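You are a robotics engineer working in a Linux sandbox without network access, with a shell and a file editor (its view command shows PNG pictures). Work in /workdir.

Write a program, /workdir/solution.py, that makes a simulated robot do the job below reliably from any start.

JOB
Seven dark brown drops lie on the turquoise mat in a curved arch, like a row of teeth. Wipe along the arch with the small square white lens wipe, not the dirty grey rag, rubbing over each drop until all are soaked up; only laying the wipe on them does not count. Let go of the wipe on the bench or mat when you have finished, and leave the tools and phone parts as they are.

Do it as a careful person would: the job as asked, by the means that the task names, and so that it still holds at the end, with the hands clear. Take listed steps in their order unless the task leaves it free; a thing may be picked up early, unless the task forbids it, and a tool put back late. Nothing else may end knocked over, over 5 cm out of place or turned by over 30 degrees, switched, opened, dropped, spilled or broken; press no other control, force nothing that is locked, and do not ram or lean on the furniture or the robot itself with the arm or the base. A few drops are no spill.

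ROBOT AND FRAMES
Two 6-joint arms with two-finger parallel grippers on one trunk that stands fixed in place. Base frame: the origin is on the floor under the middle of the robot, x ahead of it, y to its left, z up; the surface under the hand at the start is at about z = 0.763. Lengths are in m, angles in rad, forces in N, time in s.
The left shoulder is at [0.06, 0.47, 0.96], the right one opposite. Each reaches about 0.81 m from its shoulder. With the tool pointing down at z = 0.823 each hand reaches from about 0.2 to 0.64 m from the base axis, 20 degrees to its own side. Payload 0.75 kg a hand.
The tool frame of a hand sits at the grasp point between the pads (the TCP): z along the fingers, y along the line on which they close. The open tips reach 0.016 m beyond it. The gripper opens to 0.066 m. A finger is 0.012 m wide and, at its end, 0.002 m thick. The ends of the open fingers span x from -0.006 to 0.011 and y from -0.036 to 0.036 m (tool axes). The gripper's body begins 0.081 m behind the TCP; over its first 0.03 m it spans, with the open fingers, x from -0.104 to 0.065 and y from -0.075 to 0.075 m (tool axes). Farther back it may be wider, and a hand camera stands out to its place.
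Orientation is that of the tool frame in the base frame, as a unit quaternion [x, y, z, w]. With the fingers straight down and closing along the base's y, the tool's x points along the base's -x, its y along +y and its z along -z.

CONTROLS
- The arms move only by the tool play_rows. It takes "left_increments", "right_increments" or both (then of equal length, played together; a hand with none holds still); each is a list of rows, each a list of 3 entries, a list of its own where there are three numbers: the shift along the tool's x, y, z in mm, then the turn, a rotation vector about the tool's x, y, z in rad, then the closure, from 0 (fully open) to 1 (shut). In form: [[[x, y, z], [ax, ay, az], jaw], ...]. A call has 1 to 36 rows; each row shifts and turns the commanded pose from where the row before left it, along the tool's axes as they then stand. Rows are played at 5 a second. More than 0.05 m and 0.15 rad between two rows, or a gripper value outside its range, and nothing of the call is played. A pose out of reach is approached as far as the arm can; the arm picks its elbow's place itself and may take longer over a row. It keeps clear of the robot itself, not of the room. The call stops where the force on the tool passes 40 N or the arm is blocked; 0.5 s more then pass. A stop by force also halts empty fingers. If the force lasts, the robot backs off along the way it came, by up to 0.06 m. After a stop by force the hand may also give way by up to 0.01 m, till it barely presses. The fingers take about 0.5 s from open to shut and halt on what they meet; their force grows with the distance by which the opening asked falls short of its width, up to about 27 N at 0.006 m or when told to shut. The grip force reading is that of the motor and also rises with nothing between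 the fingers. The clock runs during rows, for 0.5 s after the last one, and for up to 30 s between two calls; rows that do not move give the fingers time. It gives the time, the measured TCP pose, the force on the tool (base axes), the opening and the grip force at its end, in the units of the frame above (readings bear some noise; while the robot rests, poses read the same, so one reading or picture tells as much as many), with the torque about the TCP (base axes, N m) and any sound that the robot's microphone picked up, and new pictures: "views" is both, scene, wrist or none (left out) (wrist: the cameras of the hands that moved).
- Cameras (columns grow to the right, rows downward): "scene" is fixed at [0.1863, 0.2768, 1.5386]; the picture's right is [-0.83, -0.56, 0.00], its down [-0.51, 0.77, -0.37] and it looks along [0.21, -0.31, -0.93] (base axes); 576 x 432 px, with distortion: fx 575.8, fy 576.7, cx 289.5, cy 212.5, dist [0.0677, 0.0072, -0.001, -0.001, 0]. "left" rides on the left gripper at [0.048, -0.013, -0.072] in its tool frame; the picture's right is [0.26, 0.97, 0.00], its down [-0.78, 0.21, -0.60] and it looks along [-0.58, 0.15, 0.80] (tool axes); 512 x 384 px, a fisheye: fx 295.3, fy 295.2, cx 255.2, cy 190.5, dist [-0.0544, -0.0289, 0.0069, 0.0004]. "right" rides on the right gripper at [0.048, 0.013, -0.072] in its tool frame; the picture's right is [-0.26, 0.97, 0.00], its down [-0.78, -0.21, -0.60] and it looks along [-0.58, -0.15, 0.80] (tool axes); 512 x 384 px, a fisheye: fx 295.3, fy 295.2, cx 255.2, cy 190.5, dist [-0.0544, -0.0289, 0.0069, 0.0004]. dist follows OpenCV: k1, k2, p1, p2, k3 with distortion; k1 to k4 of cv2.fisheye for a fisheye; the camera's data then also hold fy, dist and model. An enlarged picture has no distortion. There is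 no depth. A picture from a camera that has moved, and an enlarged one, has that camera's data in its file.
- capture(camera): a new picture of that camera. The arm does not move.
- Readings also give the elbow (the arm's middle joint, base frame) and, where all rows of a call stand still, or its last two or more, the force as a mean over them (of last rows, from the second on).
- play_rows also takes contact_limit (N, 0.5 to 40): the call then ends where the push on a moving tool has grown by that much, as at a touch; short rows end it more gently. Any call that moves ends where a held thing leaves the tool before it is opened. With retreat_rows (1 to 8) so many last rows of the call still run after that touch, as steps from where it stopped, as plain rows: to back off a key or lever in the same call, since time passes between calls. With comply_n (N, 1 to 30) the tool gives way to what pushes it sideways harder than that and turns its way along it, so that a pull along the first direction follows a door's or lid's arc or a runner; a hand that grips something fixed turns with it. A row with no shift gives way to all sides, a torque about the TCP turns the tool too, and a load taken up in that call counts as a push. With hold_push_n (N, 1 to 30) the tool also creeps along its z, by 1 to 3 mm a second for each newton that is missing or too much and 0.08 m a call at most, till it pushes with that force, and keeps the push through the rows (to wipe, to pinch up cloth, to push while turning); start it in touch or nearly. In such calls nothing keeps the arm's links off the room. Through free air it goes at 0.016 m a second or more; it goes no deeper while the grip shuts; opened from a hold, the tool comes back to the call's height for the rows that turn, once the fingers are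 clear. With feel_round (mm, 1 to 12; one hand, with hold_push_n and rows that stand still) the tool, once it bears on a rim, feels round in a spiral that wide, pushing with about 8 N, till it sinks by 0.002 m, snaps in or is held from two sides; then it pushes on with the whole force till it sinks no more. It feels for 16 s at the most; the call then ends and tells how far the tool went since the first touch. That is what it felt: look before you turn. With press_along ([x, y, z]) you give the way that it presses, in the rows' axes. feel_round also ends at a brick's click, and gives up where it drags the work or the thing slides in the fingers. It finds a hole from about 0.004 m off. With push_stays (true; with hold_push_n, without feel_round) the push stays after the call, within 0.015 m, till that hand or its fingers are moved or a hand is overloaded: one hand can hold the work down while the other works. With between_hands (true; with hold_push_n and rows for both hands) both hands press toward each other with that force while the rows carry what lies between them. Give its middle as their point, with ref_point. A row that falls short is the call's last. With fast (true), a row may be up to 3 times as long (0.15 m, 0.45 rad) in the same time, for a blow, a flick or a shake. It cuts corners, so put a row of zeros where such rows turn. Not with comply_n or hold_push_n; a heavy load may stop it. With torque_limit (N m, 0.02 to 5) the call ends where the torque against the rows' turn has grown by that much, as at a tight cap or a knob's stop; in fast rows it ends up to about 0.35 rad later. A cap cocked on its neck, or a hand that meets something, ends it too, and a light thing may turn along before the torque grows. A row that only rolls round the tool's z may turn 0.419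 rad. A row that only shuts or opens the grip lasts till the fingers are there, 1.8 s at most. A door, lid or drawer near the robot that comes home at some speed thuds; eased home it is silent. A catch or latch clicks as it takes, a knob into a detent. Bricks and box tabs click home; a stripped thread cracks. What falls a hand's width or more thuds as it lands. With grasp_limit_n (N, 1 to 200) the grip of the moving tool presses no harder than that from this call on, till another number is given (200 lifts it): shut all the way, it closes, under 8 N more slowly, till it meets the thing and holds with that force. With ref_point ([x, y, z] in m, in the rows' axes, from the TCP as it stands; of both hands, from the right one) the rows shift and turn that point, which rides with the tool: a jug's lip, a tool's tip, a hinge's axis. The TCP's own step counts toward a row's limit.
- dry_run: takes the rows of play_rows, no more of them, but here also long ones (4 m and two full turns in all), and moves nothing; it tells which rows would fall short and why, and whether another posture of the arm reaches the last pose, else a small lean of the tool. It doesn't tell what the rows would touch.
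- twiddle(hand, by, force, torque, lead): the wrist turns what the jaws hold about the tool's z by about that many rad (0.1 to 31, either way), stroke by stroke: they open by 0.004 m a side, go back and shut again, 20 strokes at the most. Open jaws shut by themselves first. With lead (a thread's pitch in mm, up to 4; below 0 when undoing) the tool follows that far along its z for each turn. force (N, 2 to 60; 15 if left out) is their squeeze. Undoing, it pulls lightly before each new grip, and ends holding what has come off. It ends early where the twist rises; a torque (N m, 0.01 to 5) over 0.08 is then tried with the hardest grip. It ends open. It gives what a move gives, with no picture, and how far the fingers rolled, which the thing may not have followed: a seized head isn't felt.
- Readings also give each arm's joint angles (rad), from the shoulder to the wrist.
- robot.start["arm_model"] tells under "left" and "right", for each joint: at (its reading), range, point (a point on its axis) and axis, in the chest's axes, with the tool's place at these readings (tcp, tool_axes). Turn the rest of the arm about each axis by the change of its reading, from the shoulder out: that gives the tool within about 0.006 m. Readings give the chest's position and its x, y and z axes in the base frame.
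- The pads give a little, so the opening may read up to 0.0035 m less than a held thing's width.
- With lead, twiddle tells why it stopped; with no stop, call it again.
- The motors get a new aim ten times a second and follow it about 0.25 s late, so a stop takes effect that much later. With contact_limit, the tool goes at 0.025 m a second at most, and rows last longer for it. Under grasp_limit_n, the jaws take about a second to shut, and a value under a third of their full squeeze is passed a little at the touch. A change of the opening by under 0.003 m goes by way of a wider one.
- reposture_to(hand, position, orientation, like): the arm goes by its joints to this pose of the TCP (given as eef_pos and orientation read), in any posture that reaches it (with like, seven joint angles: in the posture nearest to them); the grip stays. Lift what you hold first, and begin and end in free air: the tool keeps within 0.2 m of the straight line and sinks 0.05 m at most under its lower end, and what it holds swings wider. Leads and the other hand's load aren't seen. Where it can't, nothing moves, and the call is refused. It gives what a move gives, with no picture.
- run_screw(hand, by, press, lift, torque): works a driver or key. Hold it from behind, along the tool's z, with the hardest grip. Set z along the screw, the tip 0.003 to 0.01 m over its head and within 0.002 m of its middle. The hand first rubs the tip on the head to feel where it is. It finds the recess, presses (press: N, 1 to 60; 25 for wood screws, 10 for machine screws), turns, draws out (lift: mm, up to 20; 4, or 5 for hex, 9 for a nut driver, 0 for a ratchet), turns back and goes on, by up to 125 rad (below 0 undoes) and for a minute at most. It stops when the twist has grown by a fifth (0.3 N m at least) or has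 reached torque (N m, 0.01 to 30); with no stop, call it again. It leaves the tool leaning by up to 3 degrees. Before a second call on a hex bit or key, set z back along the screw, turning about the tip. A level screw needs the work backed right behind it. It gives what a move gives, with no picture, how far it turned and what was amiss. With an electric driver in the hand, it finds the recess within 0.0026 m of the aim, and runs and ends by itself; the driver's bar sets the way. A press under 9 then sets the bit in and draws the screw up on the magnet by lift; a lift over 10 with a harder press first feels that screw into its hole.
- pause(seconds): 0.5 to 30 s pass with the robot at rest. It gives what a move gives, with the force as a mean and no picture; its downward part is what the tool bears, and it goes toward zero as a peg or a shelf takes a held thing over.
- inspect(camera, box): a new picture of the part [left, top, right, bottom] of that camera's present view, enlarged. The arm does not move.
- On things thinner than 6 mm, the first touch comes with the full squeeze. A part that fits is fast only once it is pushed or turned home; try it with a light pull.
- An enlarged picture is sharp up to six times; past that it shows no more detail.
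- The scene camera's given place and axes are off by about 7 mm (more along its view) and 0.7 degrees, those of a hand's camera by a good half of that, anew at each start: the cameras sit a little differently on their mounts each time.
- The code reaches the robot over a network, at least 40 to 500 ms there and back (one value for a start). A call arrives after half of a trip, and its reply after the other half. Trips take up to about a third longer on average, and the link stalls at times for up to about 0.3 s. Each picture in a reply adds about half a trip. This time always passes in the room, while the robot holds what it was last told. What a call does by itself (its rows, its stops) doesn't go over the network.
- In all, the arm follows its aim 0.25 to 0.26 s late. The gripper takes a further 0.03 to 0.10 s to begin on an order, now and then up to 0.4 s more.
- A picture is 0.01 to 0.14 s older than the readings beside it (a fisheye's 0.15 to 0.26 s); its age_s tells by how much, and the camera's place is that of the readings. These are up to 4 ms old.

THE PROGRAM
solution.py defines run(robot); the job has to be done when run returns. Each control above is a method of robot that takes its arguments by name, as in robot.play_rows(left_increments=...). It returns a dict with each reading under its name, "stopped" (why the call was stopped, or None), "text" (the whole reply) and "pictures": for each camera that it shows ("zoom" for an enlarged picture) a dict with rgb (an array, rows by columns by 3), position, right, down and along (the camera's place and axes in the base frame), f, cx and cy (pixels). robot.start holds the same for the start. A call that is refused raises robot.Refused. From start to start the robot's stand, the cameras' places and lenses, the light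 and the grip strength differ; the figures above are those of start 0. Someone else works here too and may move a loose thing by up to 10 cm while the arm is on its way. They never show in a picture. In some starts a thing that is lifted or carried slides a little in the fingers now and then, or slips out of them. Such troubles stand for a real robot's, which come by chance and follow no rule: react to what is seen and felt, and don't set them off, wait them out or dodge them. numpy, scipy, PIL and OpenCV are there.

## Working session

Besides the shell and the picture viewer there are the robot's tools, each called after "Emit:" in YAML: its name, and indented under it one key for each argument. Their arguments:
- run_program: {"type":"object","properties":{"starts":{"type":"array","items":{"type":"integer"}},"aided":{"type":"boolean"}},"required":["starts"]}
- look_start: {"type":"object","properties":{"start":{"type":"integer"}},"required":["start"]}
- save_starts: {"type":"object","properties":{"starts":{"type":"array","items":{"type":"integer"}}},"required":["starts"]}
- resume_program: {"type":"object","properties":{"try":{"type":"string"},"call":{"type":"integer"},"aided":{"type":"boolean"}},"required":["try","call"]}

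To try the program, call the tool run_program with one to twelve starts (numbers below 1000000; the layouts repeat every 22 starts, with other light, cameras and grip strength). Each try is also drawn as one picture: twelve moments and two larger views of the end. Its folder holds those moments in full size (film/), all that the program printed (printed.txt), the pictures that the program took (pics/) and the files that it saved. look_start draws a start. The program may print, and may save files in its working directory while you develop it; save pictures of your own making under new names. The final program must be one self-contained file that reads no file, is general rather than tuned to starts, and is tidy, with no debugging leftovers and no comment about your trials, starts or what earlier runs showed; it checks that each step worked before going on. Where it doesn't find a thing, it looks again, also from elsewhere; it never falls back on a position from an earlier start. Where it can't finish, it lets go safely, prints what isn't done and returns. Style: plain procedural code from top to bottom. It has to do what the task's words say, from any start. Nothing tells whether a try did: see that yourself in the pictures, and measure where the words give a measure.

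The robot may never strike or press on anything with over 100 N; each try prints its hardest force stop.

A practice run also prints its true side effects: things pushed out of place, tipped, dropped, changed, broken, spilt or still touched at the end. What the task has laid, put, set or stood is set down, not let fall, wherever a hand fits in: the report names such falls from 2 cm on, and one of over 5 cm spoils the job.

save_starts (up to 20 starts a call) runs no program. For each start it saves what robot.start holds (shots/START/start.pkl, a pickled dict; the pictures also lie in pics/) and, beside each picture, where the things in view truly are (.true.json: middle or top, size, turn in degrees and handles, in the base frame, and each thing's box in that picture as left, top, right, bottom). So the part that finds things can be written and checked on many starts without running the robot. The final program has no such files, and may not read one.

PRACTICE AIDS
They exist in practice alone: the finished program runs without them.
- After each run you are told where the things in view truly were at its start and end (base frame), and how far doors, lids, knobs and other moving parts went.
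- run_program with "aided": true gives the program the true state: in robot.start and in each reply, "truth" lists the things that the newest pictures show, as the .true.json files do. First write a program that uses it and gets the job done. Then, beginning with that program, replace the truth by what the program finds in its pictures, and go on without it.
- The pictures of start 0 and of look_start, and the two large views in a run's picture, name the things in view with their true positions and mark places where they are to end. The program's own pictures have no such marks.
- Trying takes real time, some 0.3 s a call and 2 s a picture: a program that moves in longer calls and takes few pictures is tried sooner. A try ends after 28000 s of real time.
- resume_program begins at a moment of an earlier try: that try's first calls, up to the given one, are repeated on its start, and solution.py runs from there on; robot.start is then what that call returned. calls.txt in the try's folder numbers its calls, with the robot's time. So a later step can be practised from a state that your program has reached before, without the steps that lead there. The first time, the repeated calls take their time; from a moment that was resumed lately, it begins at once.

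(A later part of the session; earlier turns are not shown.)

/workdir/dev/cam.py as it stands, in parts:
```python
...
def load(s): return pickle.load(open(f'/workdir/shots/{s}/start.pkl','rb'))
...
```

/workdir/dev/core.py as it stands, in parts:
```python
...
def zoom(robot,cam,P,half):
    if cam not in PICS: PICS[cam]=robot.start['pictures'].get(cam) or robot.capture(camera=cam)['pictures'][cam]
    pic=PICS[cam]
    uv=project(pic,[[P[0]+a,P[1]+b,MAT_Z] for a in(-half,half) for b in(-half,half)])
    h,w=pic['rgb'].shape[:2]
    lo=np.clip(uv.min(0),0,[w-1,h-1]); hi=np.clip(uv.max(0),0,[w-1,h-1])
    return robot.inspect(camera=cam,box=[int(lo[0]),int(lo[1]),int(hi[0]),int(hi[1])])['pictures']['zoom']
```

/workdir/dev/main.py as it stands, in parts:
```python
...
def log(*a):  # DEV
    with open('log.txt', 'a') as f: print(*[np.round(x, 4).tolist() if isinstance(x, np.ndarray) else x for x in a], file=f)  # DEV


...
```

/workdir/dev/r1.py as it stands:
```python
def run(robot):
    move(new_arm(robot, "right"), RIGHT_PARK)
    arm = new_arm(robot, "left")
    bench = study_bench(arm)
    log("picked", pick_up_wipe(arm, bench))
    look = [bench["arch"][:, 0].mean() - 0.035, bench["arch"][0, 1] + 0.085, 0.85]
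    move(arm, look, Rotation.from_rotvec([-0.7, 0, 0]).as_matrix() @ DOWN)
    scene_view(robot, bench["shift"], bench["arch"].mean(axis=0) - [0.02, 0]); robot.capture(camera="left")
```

Emit:
resume_program:
  try: "034_start7"
  call: 34

```text
start 7: the program ran to its end; ended at 173 s after 21 calls; force stops 0; side effects: wipe is still touched; picture: runs/035_start7/film.png
truly, at the start (base frame, m): lens wipe middle [0.34, 0.24, 0.764], its own corners [[0.315, 0.292, 0.767], [0.293, 0.206, 0.763], [0.365, 0.189, 0.764], [0.386, 0.274, 0.766]], 100% lying open; steel spatula middle [0.308, -0.054, 0.765], turned 54.0 degrees; black tweezers arm middle [0.346, -0.049, 0.767], turned to 3.0 degrees (shut 3.0, open 0.0); black tweezers middle [0.353, -0.045, 0.764], turned 29.0 degrees; glue syringe plunger middle [0.367, -0.058, 0.766], slid to 0.0 (shut 0.0, open 0.019); laminator lid middle [0.386, 0.602, 0.861], turned to -0.0 degrees (shut 0.0, open 100.0); glue syringe middle [0.399, -0.039, 0.766], turned -150.0 degrees; glue crumb middle [0.297, -0.119, 0.764], turned -90.0 degrees; new screen middle [0.393, 0.38, 0.769], turned -178.0 degrees; steel spudger middle [0.392, -0.08, 0.766], turned 23.0 degrees; open phone frame middle [0.385, 0.378, 0.765], turned 179.0 degrees; backlight panel middle [0.377, 0.375, 0.761], turned -177.0 degrees; spray pump middle [0.585, 0.427, 0.924], slid to -0.0 (shut 0.0, open 0.006); flux syringe plunger middle [0.337, -0.14, 0.766], slid to 0.0 (shut 0.0, open 0.019); tape wad middle [0.291, 0.442, 0.761], turned -90.0 degrees; flux syringe middle [0.374, -0.129, 0.766], turned -164.0 degrees
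truly, at the end (base frame, m): lens wipe middle [0.331, 0.267, 0.83], its own corners [[0.321, 0.257, 0.819], [0.325, 0.263, 0.824], [0.329, 0.267, 0.833], [0.323, 0.266, 0.824]], 8% lying open; side key middle [0.397, 0.287, 0.766], turned -90.0 degrees; film tab middle [0.347, 0.336, 0.76], turned -90.0 degrees; charging port flex middle [0.434, 0.266, 0.766], turned -118.0 degrees; toothbrush head middle [0.423, 0.244, 0.769], turned -43.0 degrees; frame clip middle [0.441, 0.277, 0.765], turned -90.0 degrees; backlight panel middle [0.377, 0.375, 0.761], turned -177.0 degrees; open phone frame middle [0.385, 0.378, 0.765], turned 179.0 degrees; new screen middle [0.393, 0.38, 0.769], turned -178.0 degrees; lens ring middle [0.469, 0.263, 0.764], turned -90.0 degrees; circuit strip middle [0.466, 0.233, 0.763], turned -90.0 degrees; round pry pick middle [0.463, 0.188, 0.764], turned -90.0 degrees; warranty label middle [0.496, 0.234, 0.763], turned -90.0 degrees; connector cover middle [0.499, 0.249, 0.763], turned -90.0 degrees; camera bezel middle [0.447, 0.154, 0.764], turned -90.0 degrees; earthing clip middle [0.496, 0.216, 0.766], turned -90.0 degrees
truly, parts that move: black tweezers arm turns from 3 (shut) to 0 (open) degrees: 3 at the start, 3 to 3 on the way, 3 at the end; glue syringe plunger slides from 0 (shut) to 19 (open) mm: 0 at the start, 0 to 0 on the way, 0 at the end; laminator lid turns from 0 (shut) to 100 (open) degrees: -0 at the start, -0 to -0 on the way, -0 at the end; spray pump slides from 0 (shut) to 6 (open) mm: -0 at the start, -0 to -0 on the way, -0 at the end; flux syringe plunger slides from 0 (shut) to 19 (open) mm: 0 at the start, 0 to 0 on the way, 0 at the end
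```

```bash
cd /workdir; grep -E "SURVEY|SWEEP" runs/035_start7/log.txt; python dev/ov.py 035_start7; ls runs/035_start7/pics | grep left.png; python - <<'E'
from PIL import Image; import glob
fs=sorted(glob.glob('/workdir/runs/035_start7/pics/*_left.png'))
O=Image.new('RGB',(512*len(fs)//2*1 if len(fs)>2 else 1024,768))
for k,f in enumerate(fs[:4]): O.paste(Image.open(f),(512*(k%2),384*(k//2)))
O.save('/tmp/a.png')
E
```

```text
SWEEP 13 rows 8.6 s [0.3062, 0.2202, 0.7799] None  0.0018
SURVEY area 182 [(49, 0.31, 0.095), (49, 0.352, 0.072), (39, 0.334, 0.074), (19, 0.325, 0.145), (12, 0.314, 0.077), (7, 0.391, 0.089), (7, 0.325, 0.048)]
SWEEP 14 rows 9.2 s [0.3325, 0.2279, 0.7803] None  0.0018
SURVEY area 168 [(58, 0.341, 0.079), (49, 0.31, 0.095), (35, 0.327, 0.151), (11, 0.314, 0.077), (8, 0.391, 0.089), (6, 0.325, 0.048)]
SWEEP 13 rows 8.4 s [0.2875, 0.2296, 0.7805] None  0.0019
SURVEY area 157 [(74, 0.339, 0.078), (41, 0.31, 0.095), (35, 0.327, 0.151), (7, 0.391, 0.089)]
SWEEP 13 rows 9.1 s [0.3604, 0.2326, 0.7807] None  0.0019
SURVEY area 114 [(41, 0.31, 0.095), (36, 0.327, 0.151), (25, 0.354, 0.113), (7, 0.391, 0.089), (5, 0.348, 0.094)]
    [48, 11, 8, 20, 39, 50, 7]
/035_start7/0 n 7 area 184 aOD 177 near sites 53
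    [50, 12, 8, 35, 60, 7]
/035_start7/1 n 6 area 170 aOD 166 near sites 5
    [43, 35, 75, 7]
/035_start7/2 n 4 area 160 aOD 157 near sites 5
    [42, 35, 5, 26, 7]
/035_start7/3 n 5 area 115 aOD 102 near sites 5
053_left.png
061_left.png
068_left.png
075_left.png
```

View /tmp/o.png

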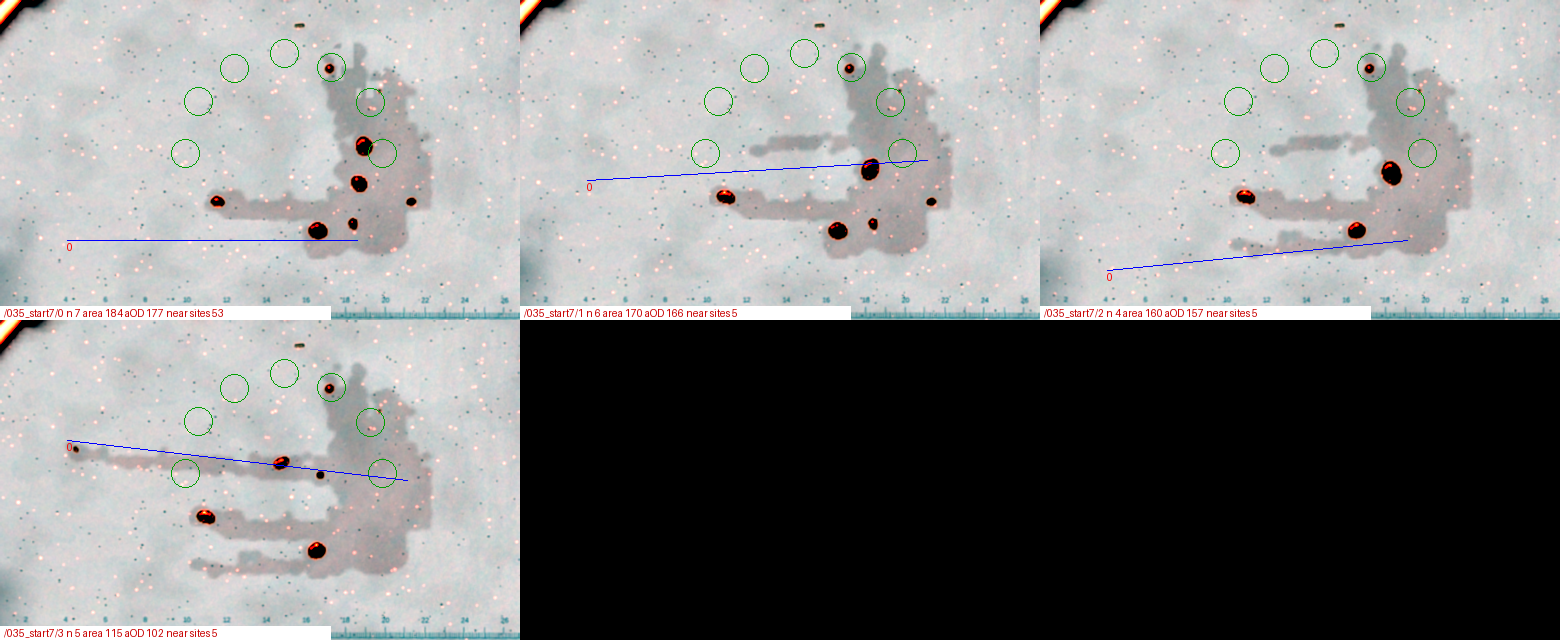

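View /tmp/a.png

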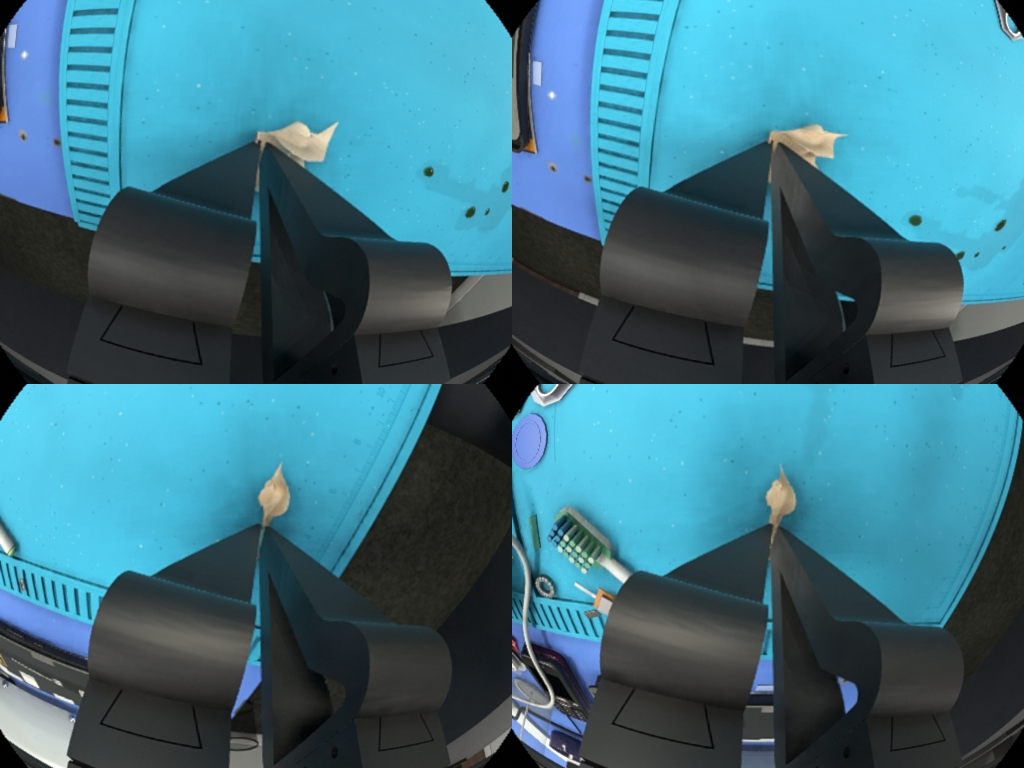

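```bash
cd /workdir; grep -l grasp_limit dev/*.py runs/*/solution.py; for f in dev/e*.py dev/x*.py dev/r1.py dev/chase.py; do echo "== $f: $(grep -v '^\s*$' $f | grep -E '#|\"\"\"' | head -3 | cut -c1-160 | tr '\n' '|')"; done; ls runs/026_start0; cat runs/026_start0/printed.txt | head -20 | cut -c1-200
```

```text
dev/e4.py
dev/e6.py
dev/e7.py
runs/006_start1/solution.py
runs/006_start10/solution.py
runs/006_start11/solution.py
runs/006_start2/solution.py
runs/006_start5/solution.py
runs/006_start7/solution.py
runs/009_start0/solution.py
runs/009_start1/solution.py
runs/009_start2/solution.py
runs/009_start7/solution.py
runs/010_start2/solution.py
runs/011_start2/solution.py
runs/013_start2/solution.py
runs/014_start2/solution.py
== dev/e1.py: 
== dev/e10.py: 
== dev/e11.py: 
== dev/e12.py: 
== dev/e2.py: 
== dev/e3.py: 
== dev/e4.py: 
== dev/e5.py: 
== dev/e6.py: 
== dev/e7.py: 
== dev/e8.py: 
== dev/e9.py: 
== dev/enh.py: 
== dev/exp.py: 
== dev/x1.py: 
== dev/x10.py: 
== dev/x11.py: 
== dev/x12.py: 
== dev/x13.py: 
== dev/x14.py: 
== dev/x2.py: 
== dev/x3.py: 
== dev/x4.py: 
== dev/x5.py: 
== dev/x6.py: 
== dev/x7.py:     """one call: land on a slope, go along the path at a height, take off on a slope"""|
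== dev/x8.py:     """one call: land on a slope, go along the path at a height, take off on a slope"""|
== dev/x9.py:     """one call: land on a slope, go along the path at a height, take off on a slope"""|
== dev/r1.py: 
== dev/chase.py: 
calls.txt
film
film.png
log.txt
pics
printed.txt
solution.pygrep: warning: stray \ before "
grep: warning: stray \ before "
grep: warning: stray \ before "
grep: warning: stray \ before "
grep: warning: stray \ before "
grep: warning: stray \ before "
grep: warning: stray \ before "
grep: warning: stray \ before "
grep: warning: stray \ before "
grep: warning: stray \ before "
grep: warning: stray \ before "
grep: warning: stray \ before "
grep: warning: stray \ before "
grep: warning: stray \ before "
grep: warning: stray \ before "
grep: warning: stray \ before "
grep: warning: stray \ before "
grep: warning: stray \ before "
grep: warning: stray \ before "
grep: warning: stray \ before "
grep: warning: stray \ before "
grep: warning: stray \ before "
grep: warning: stray \ before "
grep: warning: stray \ before "
grep: warning: stray \ before "
grep: warning: stray \ before "
grep: warning: stray \ before "
grep: warning: stray \ before "
grep: warning: stray \ before "
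grep: warning: stray \ before "
grep: warning: stray \ before "
grep: warning: stray \ before "
grep: warning: stray \ before "
grep: warning: stray \ before "
grep: warning: stray \ before "
grep: warning: stray \ before "
grep: warning: stray \ before "
grep: warning: stray \ before "
grep: warning: stray \ before "
grep: warning: stray \ before "
grep: warning: stray \ before "
grep: warning: stray \ before "
grep: warning: stray \ before "
grep: warning: stray \ before "
grep: warning: stray \ before "
grep: warning: stray \ before "
grep: warning: stray \ before "
grep: warning: stray \ before "
grep: warning: stray \ before "
grep: warning: stray \ before "
grep: warning: stray \ before "
grep: warning: stray \ before "
grep: warning: stray \ before "
grep: warning: stray \ before "
grep: warning: stray \ before "
grep: warning: stray \ before "
grep: warning: stray \ before "
grep: warning: stray \ before "
grep: warning: stray \ before "
grep: warning: stray \ before "
grep: warning: stray \ before "
grep: warning: stray \ before "
grep: warning: stray \ before "
grep: warning: stray \ before "
grep: warning: stray \ before "
grep: warning: stray \ before "
grep: warning: stray \ before "
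grep: warning: stray \ before "
grep: warning: stray \ before "
grep: warning: stray \ before "
grep: warning: stray \ before "
grep: warning: stray \ before "
grep: warning: stray \ before "
grep: warning: stray \ before "
grep: warning: stray \ before "
grep: warning: stray \ before "
grep: warning: stray \ before "
grep: warning: stray \ before "
grep: warning: stray \ before "
grep: warning: stray \ before "
grep: warning: stray \ before "
grep: warning: stray \ before "
grep: warning: stray \ before "
grep: warning: stray \ before "
grep: warning: stray \ before "
grep: warning: stray \ before "
grep: warning: stray \ before "
grep: warning: stray \ before "
grep: warning: stray \ before "
grep: warning: stray \ before "
```

```bash
cd /workdir; python - <<'E'
import json
j=json.load(open('shots/7/pics/000_scene.true.json'))
print(type(j), len(j))
L=j if isinstance(j,list) else j.get('things',j)
for t in (L if isinstance(L,list) else L.items()):
    s=json.dumps(t)
    if any(k in s for k in ('wipe','drop','rag','spill','mat','pick','bezel')): print(s[:420])
E
```

```text
<class 'dict'> 2
{"name": "lens wipe", "centre": [0.34, 0.24, 0.764], "corners": [[0.386, 0.274, 0.766], [0.315, 0.292, 0.767], [0.293, 0.206, 0.763], [0.365, 0.189, 0.764]], "top_z": 0.767, "own_corners": [[0.315, 0.292, 0.767], [0.293, 0.206, 0.763], [0.365, 0.189, 0.764], [0.386, 0.274, 0.766]], "lies_open": 1.0, "box": [222, 188, 292, 248]}
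```

```bash
cd /workdir; wc -c dev/e?.py dev/e1?.py dev/x?.py dev/r1.py dev/chase.py | tr '\n' ' '; for f in e5 e6 e7 e8 ; do echo; echo "== $f"; sed -n '/^def run/,$p' dev/$f.py | cut -c1-170 | head -32; done
```

```text
 1263 dev/e1.py  1315 dev/e2.py  2270 dev/e3.py  1509 dev/e4.py   524 dev/e5.py  2662 dev/e6.py   766 dev/e7.py  1982 dev/e8.py  2587 dev/e9.py  1238 dev/e10.py  1313 dev/e11.py   431 dev/e12.py   950 dev/x1.py  1729 dev/x2.py   693 dev/x3.py   664 dev/x4.py  2808 dev/x5.py   936 dev/x6.py  1785 dev/x7.py  2004 dev/x8.py  2103 dev/x9.py   434 dev/r1.py  2252 dev/chase.py 34218 total 
== e5
def run(robot):
    mid=[0.41,0.115]
    for k in range(5):
        zoom(robot,'scene',mid,0.08)
        for t in [[15],[30],[30,30],[30,30,30],[0.5]][k]: robot.pause(seconds=t)
    L=new_arm(robot,'left'); L['jaw']=1.0
    g=np.array([0.372,0.075])
    go(L,[*g,0.85],down(0)); go(L,[*g,0.795],tol=0.004); touch(L,2)
    for q in [(0.41,0.095),(0.44,0.115),(0.44,0.145),(0.42,0.17)]: slide(L,np.array(q),2)
    lift(L,0.05); away(L,np.array([0.39,0.24]),mid,robot)
    robot.pause(seconds=20); zoom(robot,'scene',mid,0.08)

== e6
def run(robot):
    v=which(robot,TABLE); log('variant',v)
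    L,S,c,D,mid=setup(robot)
    A=down(np.radians(-14))
    path=np.array([D[0]+0.7*(D[0]-D[1]),*D,D[-1]+0.5*(D[-1]-D[-2])])
    if v in (0,1):
        z0=pinch(L,c+[0.005,0],A)
        sweep(L,path,2); away(L,c,mid,robot)
        if v==0:
            for k in range(4):
                go(L,[*mid,0.82]); go(L,[*mid,0.79],tol=0.004); touch(L,2)
                for rep in range(3):
                    t=np.linspace(0,4*np.pi,36); P=np.stack([0.035*np.sin(t),0.055*np.sin(t/2*1)],-1) if rep==1 else np.stack([0.04*np.sin(t),0.065*(np.cos(t)-1)+0.065*np
                    P=np.vstack([P[:-1],[0,0]])
                    play(L,[[*d,0] for d in np.diff(P,axis=0)],hold_push_n=2); show('rub',L)
                side(S,tcp(L)); lift(L,0.05); away(L,c,mid,robot)
        else:
            for k in range(2):
                for _ in range(8): robot.pause(seconds=30)
                zoom(robot,'scene',mid,0.08)
                sweep(L,path[::-1],2); side(S,tcp(L)); away(L,c,mid,robot)
    if v==2:
        z0=pinch(L,c+[-0.003,-0.018],A,jaw0=0.3)
        play(L,[[0,0,0]],grasp_limit_n=2); show('lim',L); side(S,tcp(L))
        go(L,[mid[0]-0.005,c[1]-0.03,z0+0.012],down(0),tol=0.003); side(S,tcp(L))
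        for y in np.arange(c[1]-0.05,D[-1][1]-0.03,-0.02):
            go(L,[mid[0]-0.005,y,z0+0.012],step=0.004,tol=0.006); show('drag',L); side(S,tcp(L)+[0,0.02,0])
        go(L,[*L['aim'][:2],L['aim'][2]],jaw=0.3); lift(L,0.05); away(L,c,mid,robot)
        robot.pause(seconds=20); zoom(robot,'scene',mid,0.08)
    if v==3:
        z0=pinch(L,c+[0.005,0],A)
        play(L,[[0,0,0]],grasp_limit_n=1); show('lim',L); side(S,tcp(L))

== e7
def run(robot):
    mid=[0.41,0.115]
    for k in range(6):
        for _ in range(10): robot.pause(seconds=30)
        zoom(robot,'scene',mid,0.08)
    L=new_arm(robot,'left'); L['jaw']=0.65
    g=np.array([0.42,0.05])
    go(L,[*g,0.85],down(0)); go(L,[*g,0.80],tol=0.003);  go(L,[*g,0.7835],tol=0.0015,step=0.004); show('low',L)
    play(L,[[0,0,0]]*2,jaw=1.0,grasp_limit_n=3); show('close',L)
    go(L,[*g,0.80],step=0.004); show('up',L)
    go(L,[0.40,0.03,0.86],step=0.005); show('up',L)
    away(L,np.array([0.39,0.24]),mid,robot)
    for g in ([0.388,0.158],[0.445,0.113]):
        go(L,[*g,0.87]); go(L,[*g,0.82],tol=0.003,step=0.01);  go(L,[*g,0.786],tol=0.002,step=0.004); robot.pause(seconds=10); lift(L,0.07)
    away(L,np.array([0.39,0.24]),mid,robot)

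== e8
def run(robot):
    v=which(robot,TABLE); log('variant',v)
    L,S,c,D,mid=setup(robot)
    A=down(np.radians(-14))
    path=np.array([D[0]+0.7*(D[0]-D[1]),*D,D[-1]+0.5*(D[-1]-D[-2])])
    z0=pinch(L,c+[0.005,0],A)
    slow(L,path[:5],2,S,3); away(L,c,mid,robot)
    if v in (0,1):
        o=np.array([c[0]-0.025,c[1]-0.045])
        for k in range(2):
            go(L,[*o,0.82]); go(L,[*o,0.79],tol=0.004); touch(L,[2,5][v])
            for rep in range(8):
                t=np.linspace(0,1,37); P=np.stack([0.03*np.sin(2*np.pi*t),0.055*np.sin(2*np.pi*4*t)*0.9],-1)
                play(L,[[*d,0] for d in np.diff(P,axis=0)],hold_push_n=[2,5][v]); show('rub',L)
            side(S,tcp(L)); lift(L,0.05); away(L,c,o,robot)
            slow(L,path[4:],2,S,3); away(L,c,mid,robot)
    else:
        if v==3:
            go(L,[c[0]-0.02,c[1]-0.03,0.83]); go(L,[c[0]-0.02,c[1]-0.03,0.80],tol=0.004)
        for k in range(30):
            robot.pause(seconds=30)
            if k%10==9: side(S,tcp(L))
        slow(L,path[4:],2,S,3); away(L,c,mid,robot)
```

```bash
cd /workdir; for d in runs/019_* runs/020_* runs/026* runs/034* runs/035*; do echo $d $(stat -c %y $d/solution.py | cut -c12-19) $(stat -c %y $d/film.png | cut -c12-19) $(tail -1 $d/calls.txt); done; nproc
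```

```text
runs/019_start0 22:36:08 00:00:00 44 76.4 s capture
runs/019_start10 22:36:07 00:00:00 32 38.9 s capture
runs/019_start18 22:36:06 00:00:00 21 32.2 s capture
runs/019_start31 22:36:34 00:00:00 21 28.9 s capture
runs/019_start5 22:36:08 00:00:00 21 25.3 s capture
runs/019_start7 22:36:34 00:00:00 21 29.4 s capture
runs/020_start31 23:01:08 00:00:00 142 210.2 s inspect
runs/020_start5 23:01:08 00:00:00 146 252.9 s inspect
runs/020_start7 23:01:09 00:00:00 757 1389.0 s inspect
runs/026_start0 01:35:35 00:00:00 181 512.4 s inspect
runs/034_start7 03:53:14 00:00:00 79 258.6 s inspect
runs/035_start7 04:19:53 00:00:00 55 173.0 s inspect
2
```

```bash
cd /workdir; python dev/ov.py 026_start0 025_start7:0:3 | grep start; grep -E "GLIDE" runs/026_start0/log.txt | cut -c1-420 | head -3
```

```text
/026_start0/0 n 7 area 1159 aOD 1445 near sites 1445
/026_start0/1 n 9 area 214 aOD 256 near sites 30
/026_start0/2 n 9 area 368 aOD 380 near sites 44
/026_start0/3 n 7 area 222 aOD 186 near sites 44
/026_start0/4 n 8 area 203 aOD 176 near sites 47
/026_start0/5 n 4 area 142 aOD 97 near sites 19
/025_start7/0 n 0 area 0 aOD 0 near sites 0
/025_start7/1 n 9 area 451 aOD 399 near sites 141
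/025_start7/2 n 5 area 235 aOD 259 near sites 7
```

View /tmp/o.png

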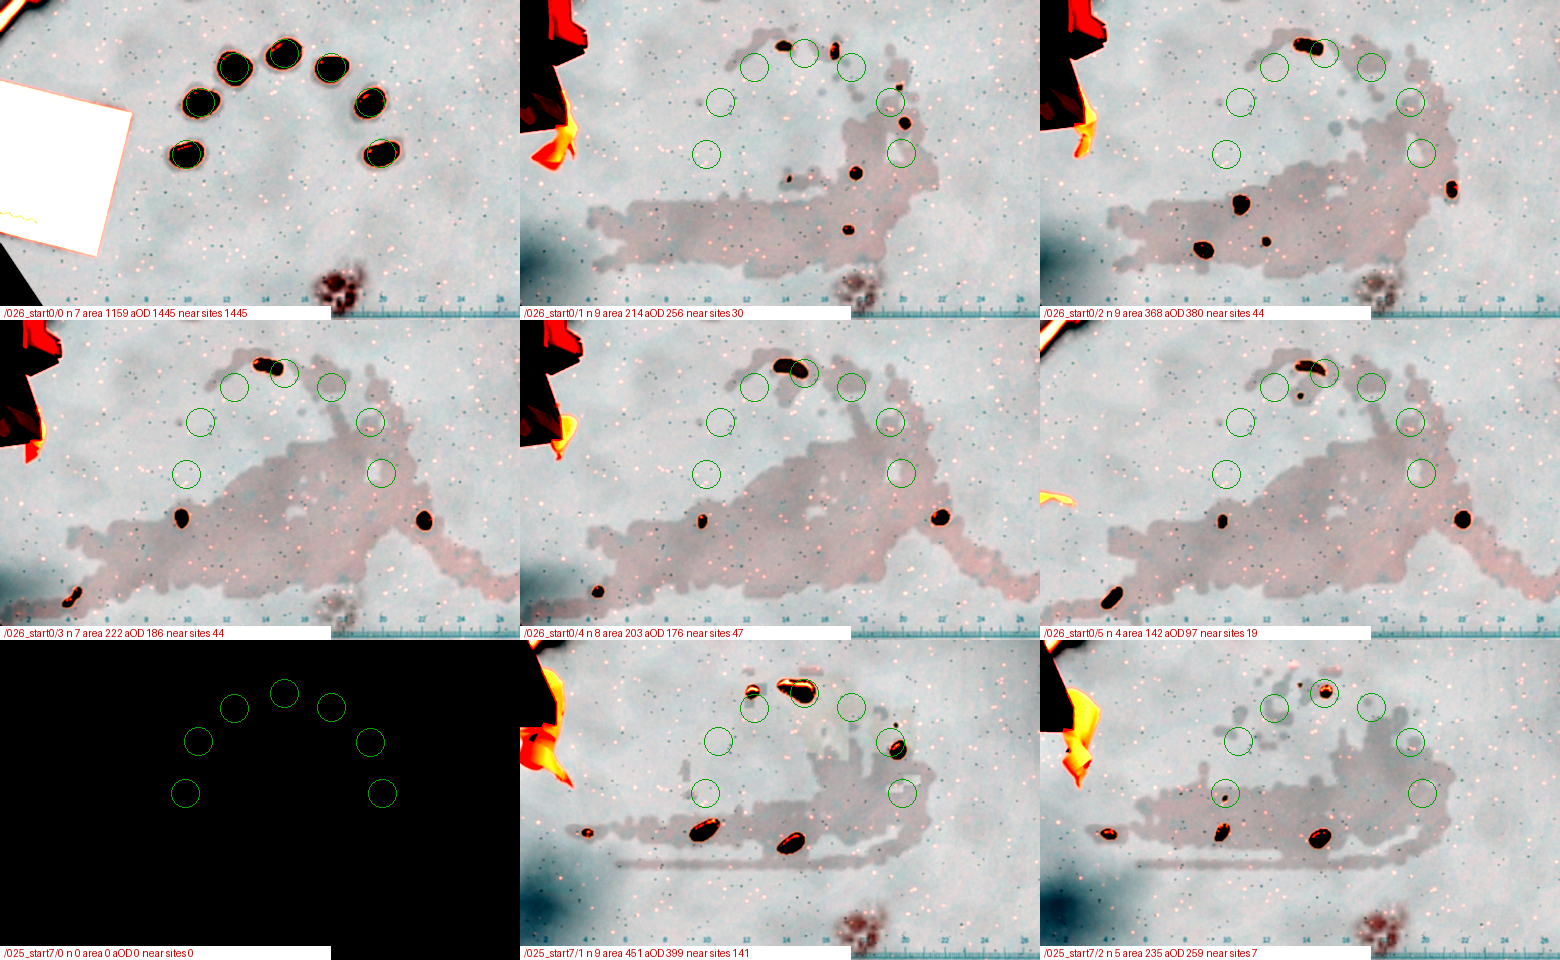

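```bash
cd /workdir; for d in runs/009_*; do echo $d $(head -1 $d/log.txt | cut -c1-40) $(ls $d/pics | grep -c zoom); done; python - <<'E'
from PIL import Image; import glob
import re
for d in sorted(glob.glob('/workdir/runs/009_*')):
    v=open(d+'/log.txt').readline()
    if 'variant 2' in v:
        fs=sorted(glob.glob(d+'/pics/*zoom.png'),key=lambda f:int(f.split('/')[-1].split('_')[0]))
        print(d,len(fs)); fs=fs[-12:]
        O=Image.new('RGB',(4*390,3*290))
        for k,f in enumerate(fs): O.paste(Image.open(f).resize((390,290)),(390*(k%4),290*(k//4)))
        O.save('/tmp/a.png')
E
```

```text
runs/009_start0 variant 0 2
runs/009_start1 variant 1 14
runs/009_start2 variant 2 24
runs/009_start7 variant 3 20
/workdir/runs/009_start2 12
```

View /tmp/a.png

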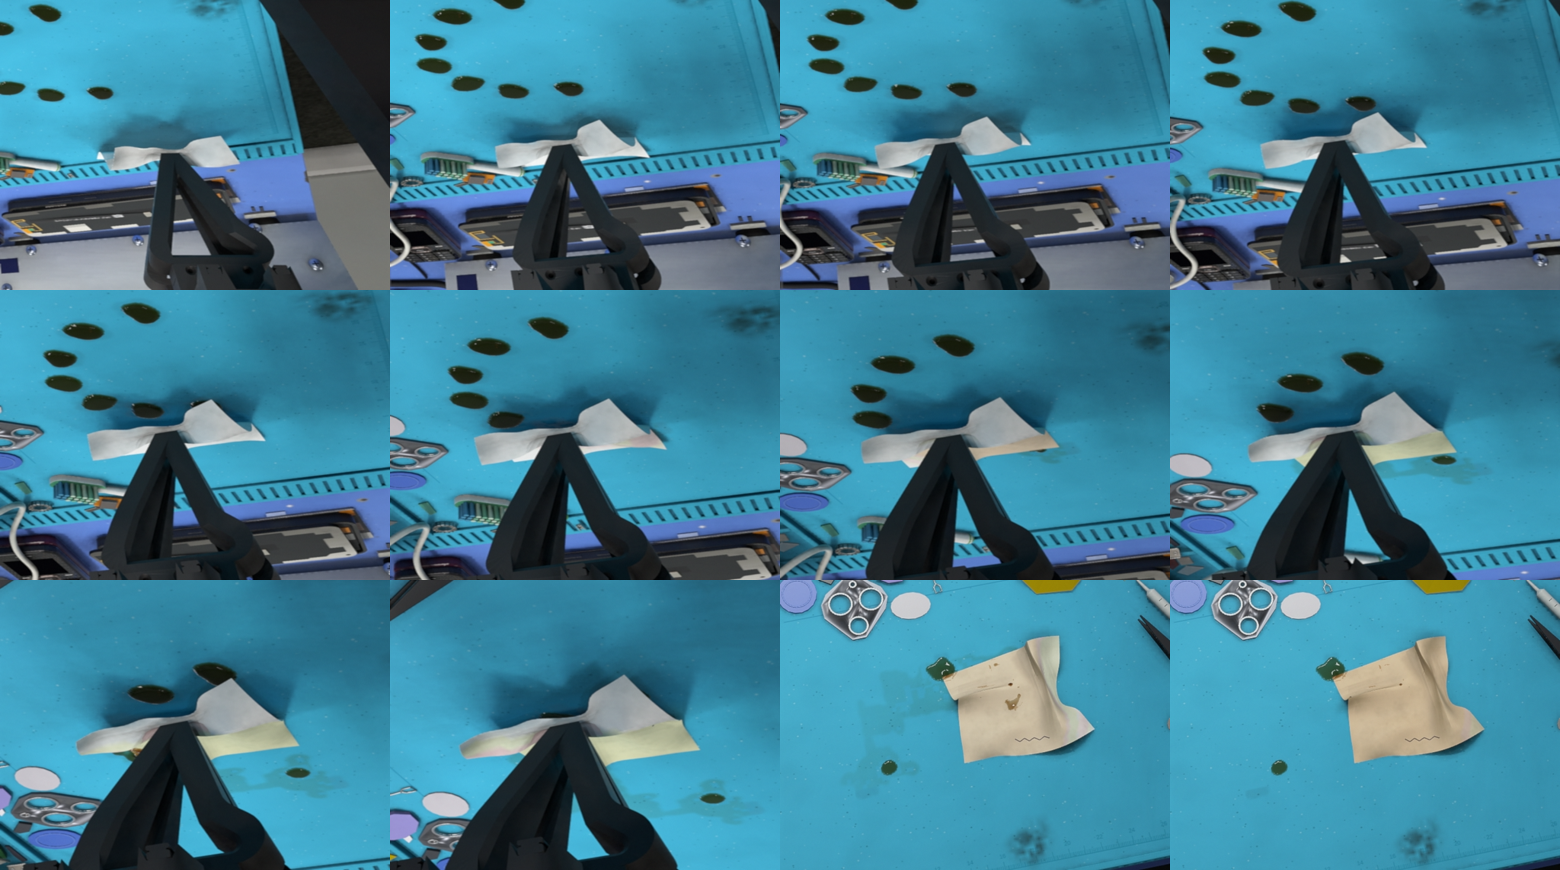

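```bash
cd /workdir; for d in runs/01[0-8]_*; do echo $d $(head -1 $d/log.txt | cut -c1-30) zooms $(ls $d/pics | grep -c zoom) $(tail -1 $d/calls.txt); done; for f in e9 e10 e11 e12; do echo; echo "== $f"; cat dev/$f.py | cut -c1-190 | head -42; done
```

```text
runs/010_start2 touch t 76.2 p [0.4157 0.0457 zooms 4 53 89.2 s inspect
runs/011_start2 low t 322.8 p [0.4208 0.0504 0 zooms 12 68 339.4 s inspect
runs/012_start0 variant 0 zooms 20 105 271.7 s inspect
runs/012_start1 variant 1 zooms 20 86 150.4 s inspect
runs/012_start2 variant 2 zooms 14 71 1001.7 s inspect
runs/013_start2 low t 351.1 p [0.388 0.1575 0 zooms 8 139 491.0 s inspect
runs/014_start2 low t 1921.8 p [0.4208 0.0494 zooms 18 135 1981.8 s inspect
runs/015_start1 variant 0 zooms 22 88 226.5 s inspect
runs/015_start2 variant 1 zooms 22 93 234.8 s inspect
runs/015_start7 variant 2 zooms 22 98 264.9 s inspect
runs/016_start1 SURVEY start t 42.9 vol 277 [[ zooms 14 102 156.5 s inspect
runs/017_start2 drag t 42.0 p [0.4182 0.0301 0 zooms 8 65 109.8 s inspect
runs/018_start2 35 zooms 2 34 42.0 s play_rows

== e9
def pinch(L,g,A,jaw0=0.25,push=5):
    for k,roll in enumerate([0,0.05,-0.05,0.09,-0.09]):
        B=A@Rot.from_rotvec([roll,0,0]).as_matrix()
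        go(L,[*g,0.82],B,jaw0); go(L,[*g,0.795],tol=0.004)
        touch(L,push)
        play(L,[[0,0,0]]*2,jaw=1.0,hold_push_n=push); show('close',L)
        if L['now']['stopped']: play(L,[[0,0,0]]*2,jaw=1.0,hold_push_n=push); show('close2',L)
        z0=tcp(L)[2]
        lift(L,0.03)
        if L['now']['left_opening']>0.0006: log('PINCHED',k); return z0
    log('NO PINCH'); return None
def sweep(L,path,push):
    go(L,[*path[0],0.82]); go(L,[*path[0],0.79],tol=0.004); touch(L,push); L.pop('T',None)
    for q in path[1:]: slide(L,q,push)
    lift(L,0.05)

def resample(P,step):
    P=np.asarray(P,float); s=np.r_[0,np.cumsum(np.linalg.norm(np.diff(P,axis=0),axis=1))]
    t=np.linspace(0,s[-1],max(2,int(np.ceil(s[-1]/step))+1))
    return np.stack([np.interp(t,s,P[:,k]) for k in range(P.shape[1])],-1)
def stroke(L,P,push,step=0.007,lead=0.012):
    Q=resample([tcp(L)[:2],*P],step); T=np.diff(Q,axis=0); T/=np.linalg.norm(T,axis=1)[:,None]+1e-9
    A=Q[1:]+lead*T
    R=resample([L['aim'][:2],*A],step)
    d=[[*x,0] for x in np.diff(R,axis=0)]
    for i in range(0,len(d),36):
        play(L,d[i:i+36],**(dict(hold_push_n=push) if push else {}))
        if L['now']['stopped']: break
    show('stroke err %s'%((tcp(L)[:2]-Q[-1])*1000).round(1),L)
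def run(robot):
    v=which(robot,TABLE); log('variant',v)
    L,S,c,D,mid=setup(robot)
    A=down(np.radians(-14))
    path=np.array([D[0]+0.7*(D[0]-D[1]),*D,D[-1]+0.5*(D[-1]-D[-2])])
    z0=pinch(L,c+[0.010,0],A)
    push=[2,0,1][v]
    def land(p):
        go(L,[*p,0.82],down(0)); go(L,[*p,0.792],tol=0.004)
        if push: touch(L,push)
        else: go(L,[*p,z0+0.004],tol=0.002,step=0.004)
    land(path[0])
    stroke(L,path[1:],push); side(S,tcp(L)); stroke(L,path[-2::-1],push); side(S,tcp(L))

== e10
def run(robot):
    L=new_arm(robot,'left'); L['jaw']=1.0
    c=np.array([0.34,0.24]); mid=np.array([0.345,0.14]); off=np.array([0.0115,-0.0146])
    P=survey(L,c,mid,off,'start')
    def near(P,p):
        Q=P[P[:,0]>0.3*P[0,0]]; return Q[np.argmin(np.linalg.norm(Q[:,2:]-p,axis=1)),2:]
    p=near(P,[0.3275,0.157]); u=np.array([0,1.])
    land(L,p-0.025*u,2); stroke(L,[p+0.05*u],2,step=0.002); robot.capture(camera='left'); lift(L,0.05); P=survey(L,c,mid,off,'slow')
    p=near(P,p+0.02*u)
    land(L,p-0.025*u,2); stroke(L,[p+0.05*u],2,step=0.009); lift(L,0.05); P=survey(L,c,mid,off,'quick')
    p=near(P,p+0.02*u)
    land(L,p,2); t=np.linspace(0,1,200)[:,None]; a=t*2*np.pi*5
    stroke(L,p+0.012*np.minimum(1,8*t)*np.hstack([np.cos(a),np.sin(a)])+t*np.array([-0.03,0]),2,lead=0.008); lift(L,0.05); P=survey(L,c,mid,off,'circles')
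    p=near(P,[0.3965,0.117])
    land(L,p,2); robot.capture(camera='left')
    for k in range(5):
        lift(L,0.015); go(L,[*p,0.787],tol=0.004); touch(L,2,first=4)
    lift(L,0.05); P=survey(L,c,mid,off,'dab')
    p=near(P,[0.3965,0.117]); u=np.array([-1.,0])
    land(L,p-0.015*u,2); stroke(L,[p+0.06*u],2,step=0.003); robot.capture(camera='left'); lift(L,0.05); P=survey(L,c,mid,off,'slow -x')

== e11
def drag(L,P,z,step=0.004):
    R=resample([L['aim'],*[[*p,z] for p in P]],step); d=list(np.diff(R,axis=0))
    for i in range(0,len(d),36): play(L,d[i:i+36])
    show('drag',L)
def run(robot):
    L=new_arm(robot,'left'); L['jaw']=1.0; L['aim']+=[-0.0019,-0.0043,-0.0018]; L['axes']=down(0)
    c=np.array([0.39,0.24]); mid=np.array([0.395,0.13]); off=np.array([0.0152,0.012]); z=0.7925
    robot.capture(camera='left')
    drag(L,[(0.416,0.025),(0.405,0.01),(0.385,0.003),(0.365,0.01),(0.352,0.03),(0.35,0.06)],z); robot.capture(camera='left'); robot.capture(camera='right')
    drag(L,[(0.35,0.22)],z); robot.capture(camera='left'); robot.capture(camera='right')
    go(L,[0.35,0.24,0.88],step=0.01); survey(L,c,mid,off,'U')
    go(L,[0.42,0.0,0.88]); go(L,[0.42,0.015,0.85],step=0.01); go(L,[0.42,0.06,z],step=0.005); robot.capture(camera='left'); robot.capture(camera='right')
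    drag(L,[(0.42,0.17),(0.39,0.22),(0.37,0.25)],z-0.003); robot.capture(camera='left'); robot.capture(camera='right')
    go(L,[0.37,0.26,0.88],step=0.01); survey(L,c,mid,off,'back')
    go(L,[0.42,0.0,0.88]); go(L,[0.42,0.015,0.85],step=0.01); go(L,[0.42,0.06,z],step=0.005)
    drag(L,[(0.42,0.17),(0.39,0.22),(0.37,0.25)],z-0.006); robot.capture(camera='left')
    go(L,[0.37,0.26,0.88],step=0.01); survey(L,c,mid,off,'back2')

== e12
def run(robot):
    L=new_arm(robot,'left'); L['jaw']=1.0; L['aim']+=[-0.0019,-0.0043,-0.0018]; L['axes']=down(0); z=0.7925
    robot.capture(camera='left')
    R=resample([L['aim'],*[[*p,z] for p in [(0.416,0.025),(0.405,0.01),(0.385,0.003),(0.365,0.01),(0.352,0.03),(0.35,0.06)]]],0.004); d=list(np.diff(R,axis=0))
    log(len(d))
    for i in range(0,len(d),36):
        r=play(L,d[i:i+36]); log(r['text']); log([k for k in r])
```

```bash
cd /workdir; cut -c1-170 runs/017_start2/log.txt | head -14; grep -v "^\[" runs/018_start2/log.txt | cut -c1-400 | head -8; python - <<'E'
from PIL import Image; import glob
d='/workdir/runs/017_start2'
fs=sorted(glob.glob(d+'/pics/*.png'),key=lambda f:int(f.split('/')[-1].split('_')[0]))
print([f.split('/')[-1] for f in fs]); fs=[f for f in fs if 'scene' not in f][-16:]
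O=Image.new('RGB',(4*390,4*260))
for k,f in enumerate(fs): O.paste(Image.open(f).resize((390,260)),(390*(k%4),260*(k//4)))
O.save('/tmp/a.png')
E
```

```text
drag t 42.0 p [0.4182 0.0301 0.7944] aim-p [-68.2  29.9  -1.9] F [-17.7, 25.1, 1.9] open 0.0017 g 4.5 stop None
drag t 52.2 p [0.412  0.1858 0.782 ] aim-p [-62.   34.2  10.5] F [14.7, -12.8, -7.5] open 0.0017 g 4.6 stop None
SURVEY U t 57.1 vol 203 [[57, 80, 0.398, 0.184], [54, 131, 0.444, 0.113], [25, 162, 0.483, 0.234], [21, 40, 0.423, 0.182], [18, 45, 0.423, 0.14], [13, 31, 0.425, 0.16], [
drag t 78.8 p [0.4194 0.2939 0.791 ] aim-p [-49.4 -43.9  -1.5] F [14.8, -8.0, -6.5] open 0.0017 g 4.7 stop None
SURVEY back t 83.7 vol 188 [[59, 80, 0.398, 0.184], [33, 90, 0.444, 0.114], [25, 165, 0.484, 0.234], [23, 40, 0.423, 0.182], [20, 50, 0.423, 0.139], [13, 30, 0.424, 0.16]
drag t 105.0 p [0.4189 0.2942 0.7888] aim-p [-48.9 -44.2  -2.3] F [14.3, -8.6, -7.0] open 0.0017 g 4.4 stop None
SURVEY back2 t 109.6 vol 183 [[58, 80, 0.398, 0.184], [33, 93, 0.445, 0.115], [23, 41, 0.423, 0.182], [20, 52, 0.423, 0.14], [19, 148, 0.483, 0.234], [13, 30, 0.424, 0.16
35
time: 42.0
left_eef_pos: [0.4183, 0.0301, 0.7945]
left_orientation: [-0.002, 1.0, 0.004, 0.002]
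left_force: [-18.7, 24.8, 2.3]
left_torque: [-0.29, -0.2, -0.04]
left_opening: 0.0017
left_grasp_force: 4.4
['039_zoom.png', '040_left.png', '043_left.png', '044_right.png', '048_left.png', '049_right.png', '053_scene.png', '054_zoom.png', '059_left.png', '060_right.png', '064_left.png', '065_right.png', '069_zoom.png', '078_left.png', '082_zoom.png']
```

View /tmp/a.png

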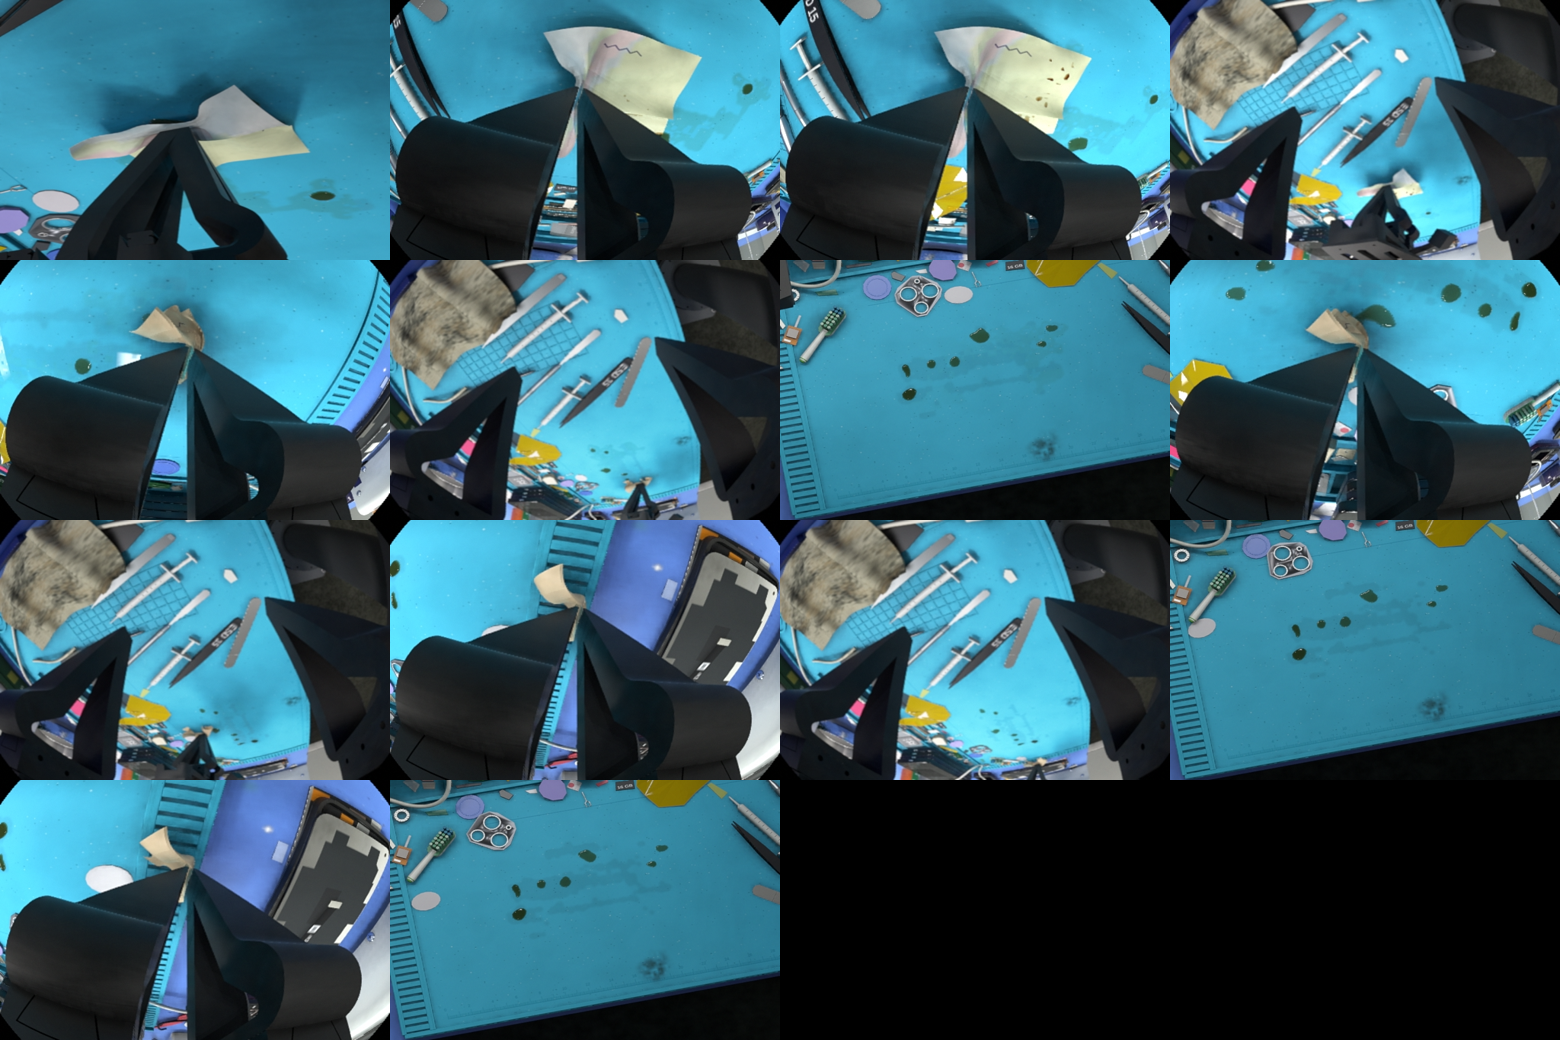

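```bash
cd /workdir; grep -n -A6 "def which" dev/*.py | head -12; python - <<'E'
import json,pickle
out={}
for s in range(40):
    j=json.load(open(f'shots/{s}/pics/000_scene.true.json')); L=[v for v in j.values() if isinstance(v,list)][0]
    w=[t for t in L if t['name']=='lens wipe']
    out.setdefault(tuple(w[0]['centre'][:2]) if w else None,[]).append(s)
print(out)
for s in (0,2,7):
    j=json.load(open(f'shots/{s}/pics/000_scene.true.json')); L=[v for v in j.values() if isinstance(v,list)][0]
    w=[t for t in L if t['name']=='lens wipe']
    if not w: continue
    c=w[0]['centre']; print(s,c,w[0]['corners'])
    print([(t['name'],round(t.get('centre',t.get('top',[0,0]))[0]-c[0],3),round(t.get('centre',t.get('top',[0,0]))[1]-c[1],3)) for t in L if t['name']!='lens wipe' and -0.1<t.get('centre',t.get('top',[9,9]))[0]-c[0]<0.14 and -0.3<t.get('centre',t.get('top',[9,9]))[1]-c[1]<0.1])
E
```

```text
dev/exp.py:32:def which(robot,table):
dev/exp.py-33-    p=np.array(robot.start['left_eef_pos'])
dev/exp.py-34-    return min(table,key=lambda k:np.linalg.norm(p-table[k]))
{(0.39, 0.19): [0, 3, 6, 9, 12, 22, 25, 28, 31, 34], (0.34, 0.24): [1, 4, 7, 10, 13, 15, 23, 26, 29, 32, 35, 37], (0.39, 0.24): [2, 5, 8, 11, 14, 16, 17, 18, 19, 20, 21, 24, 27, 30, 33, 36, 38, 39]}
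0 [0.39, 0.19, 0.764] [[0.436, 0.224, 0.766], [0.365, 0.242, 0.767], [0.343, 0.156, 0.763], [0.415, 0.139, 0.764]]
[('film tab', 0.007, 0.096), ('charging port flex', 0.094, 0.026), ('toothbrush head', 0.083, 0.004), ('steel spatula', -0.032, -0.294), ('black tweezers arm', 0.006, -0.289), ('black tweezers', 0.013, -0.285), ('glue syringe plunger', 0.027, -0.298), ('circuit strip', 0.126, -0.007)]
2 [0.39, 0.24, 0.764] [[0.436, 0.274, 0.766], [0.365, 0.292, 0.767], [0.343, 0.206, 0.763], [0.415, 0.189, 0.764]]
[('steel spatula', -0.032, -0.294), ('black tweezers arm', 0.006, -0.289), ('film tab', 0.007, 0.096), ('black tweezers', 0.013, -0.285), ('glue syringe plunger', 0.027, -0.298), ('charging port flex', 0.094, 0.026), ('glue syringe', 0.059, -0.279)]
7 [0.34, 0.24, 0.764] [[0.386, 0.274, 0.766], [0.315, 0.292, 0.767], [0.293, 0.206, 0.763], [0.365, 0.189, 0.764]]
[('steel spatula', -0.032, -0.294), ('black tweezers arm', 0.006, -0.289), ('black tweezers', 0.013, -0.285), ('glue syringe plunger', 0.027, -0.298), ('glue syringe', 0.059, -0.279)]
```

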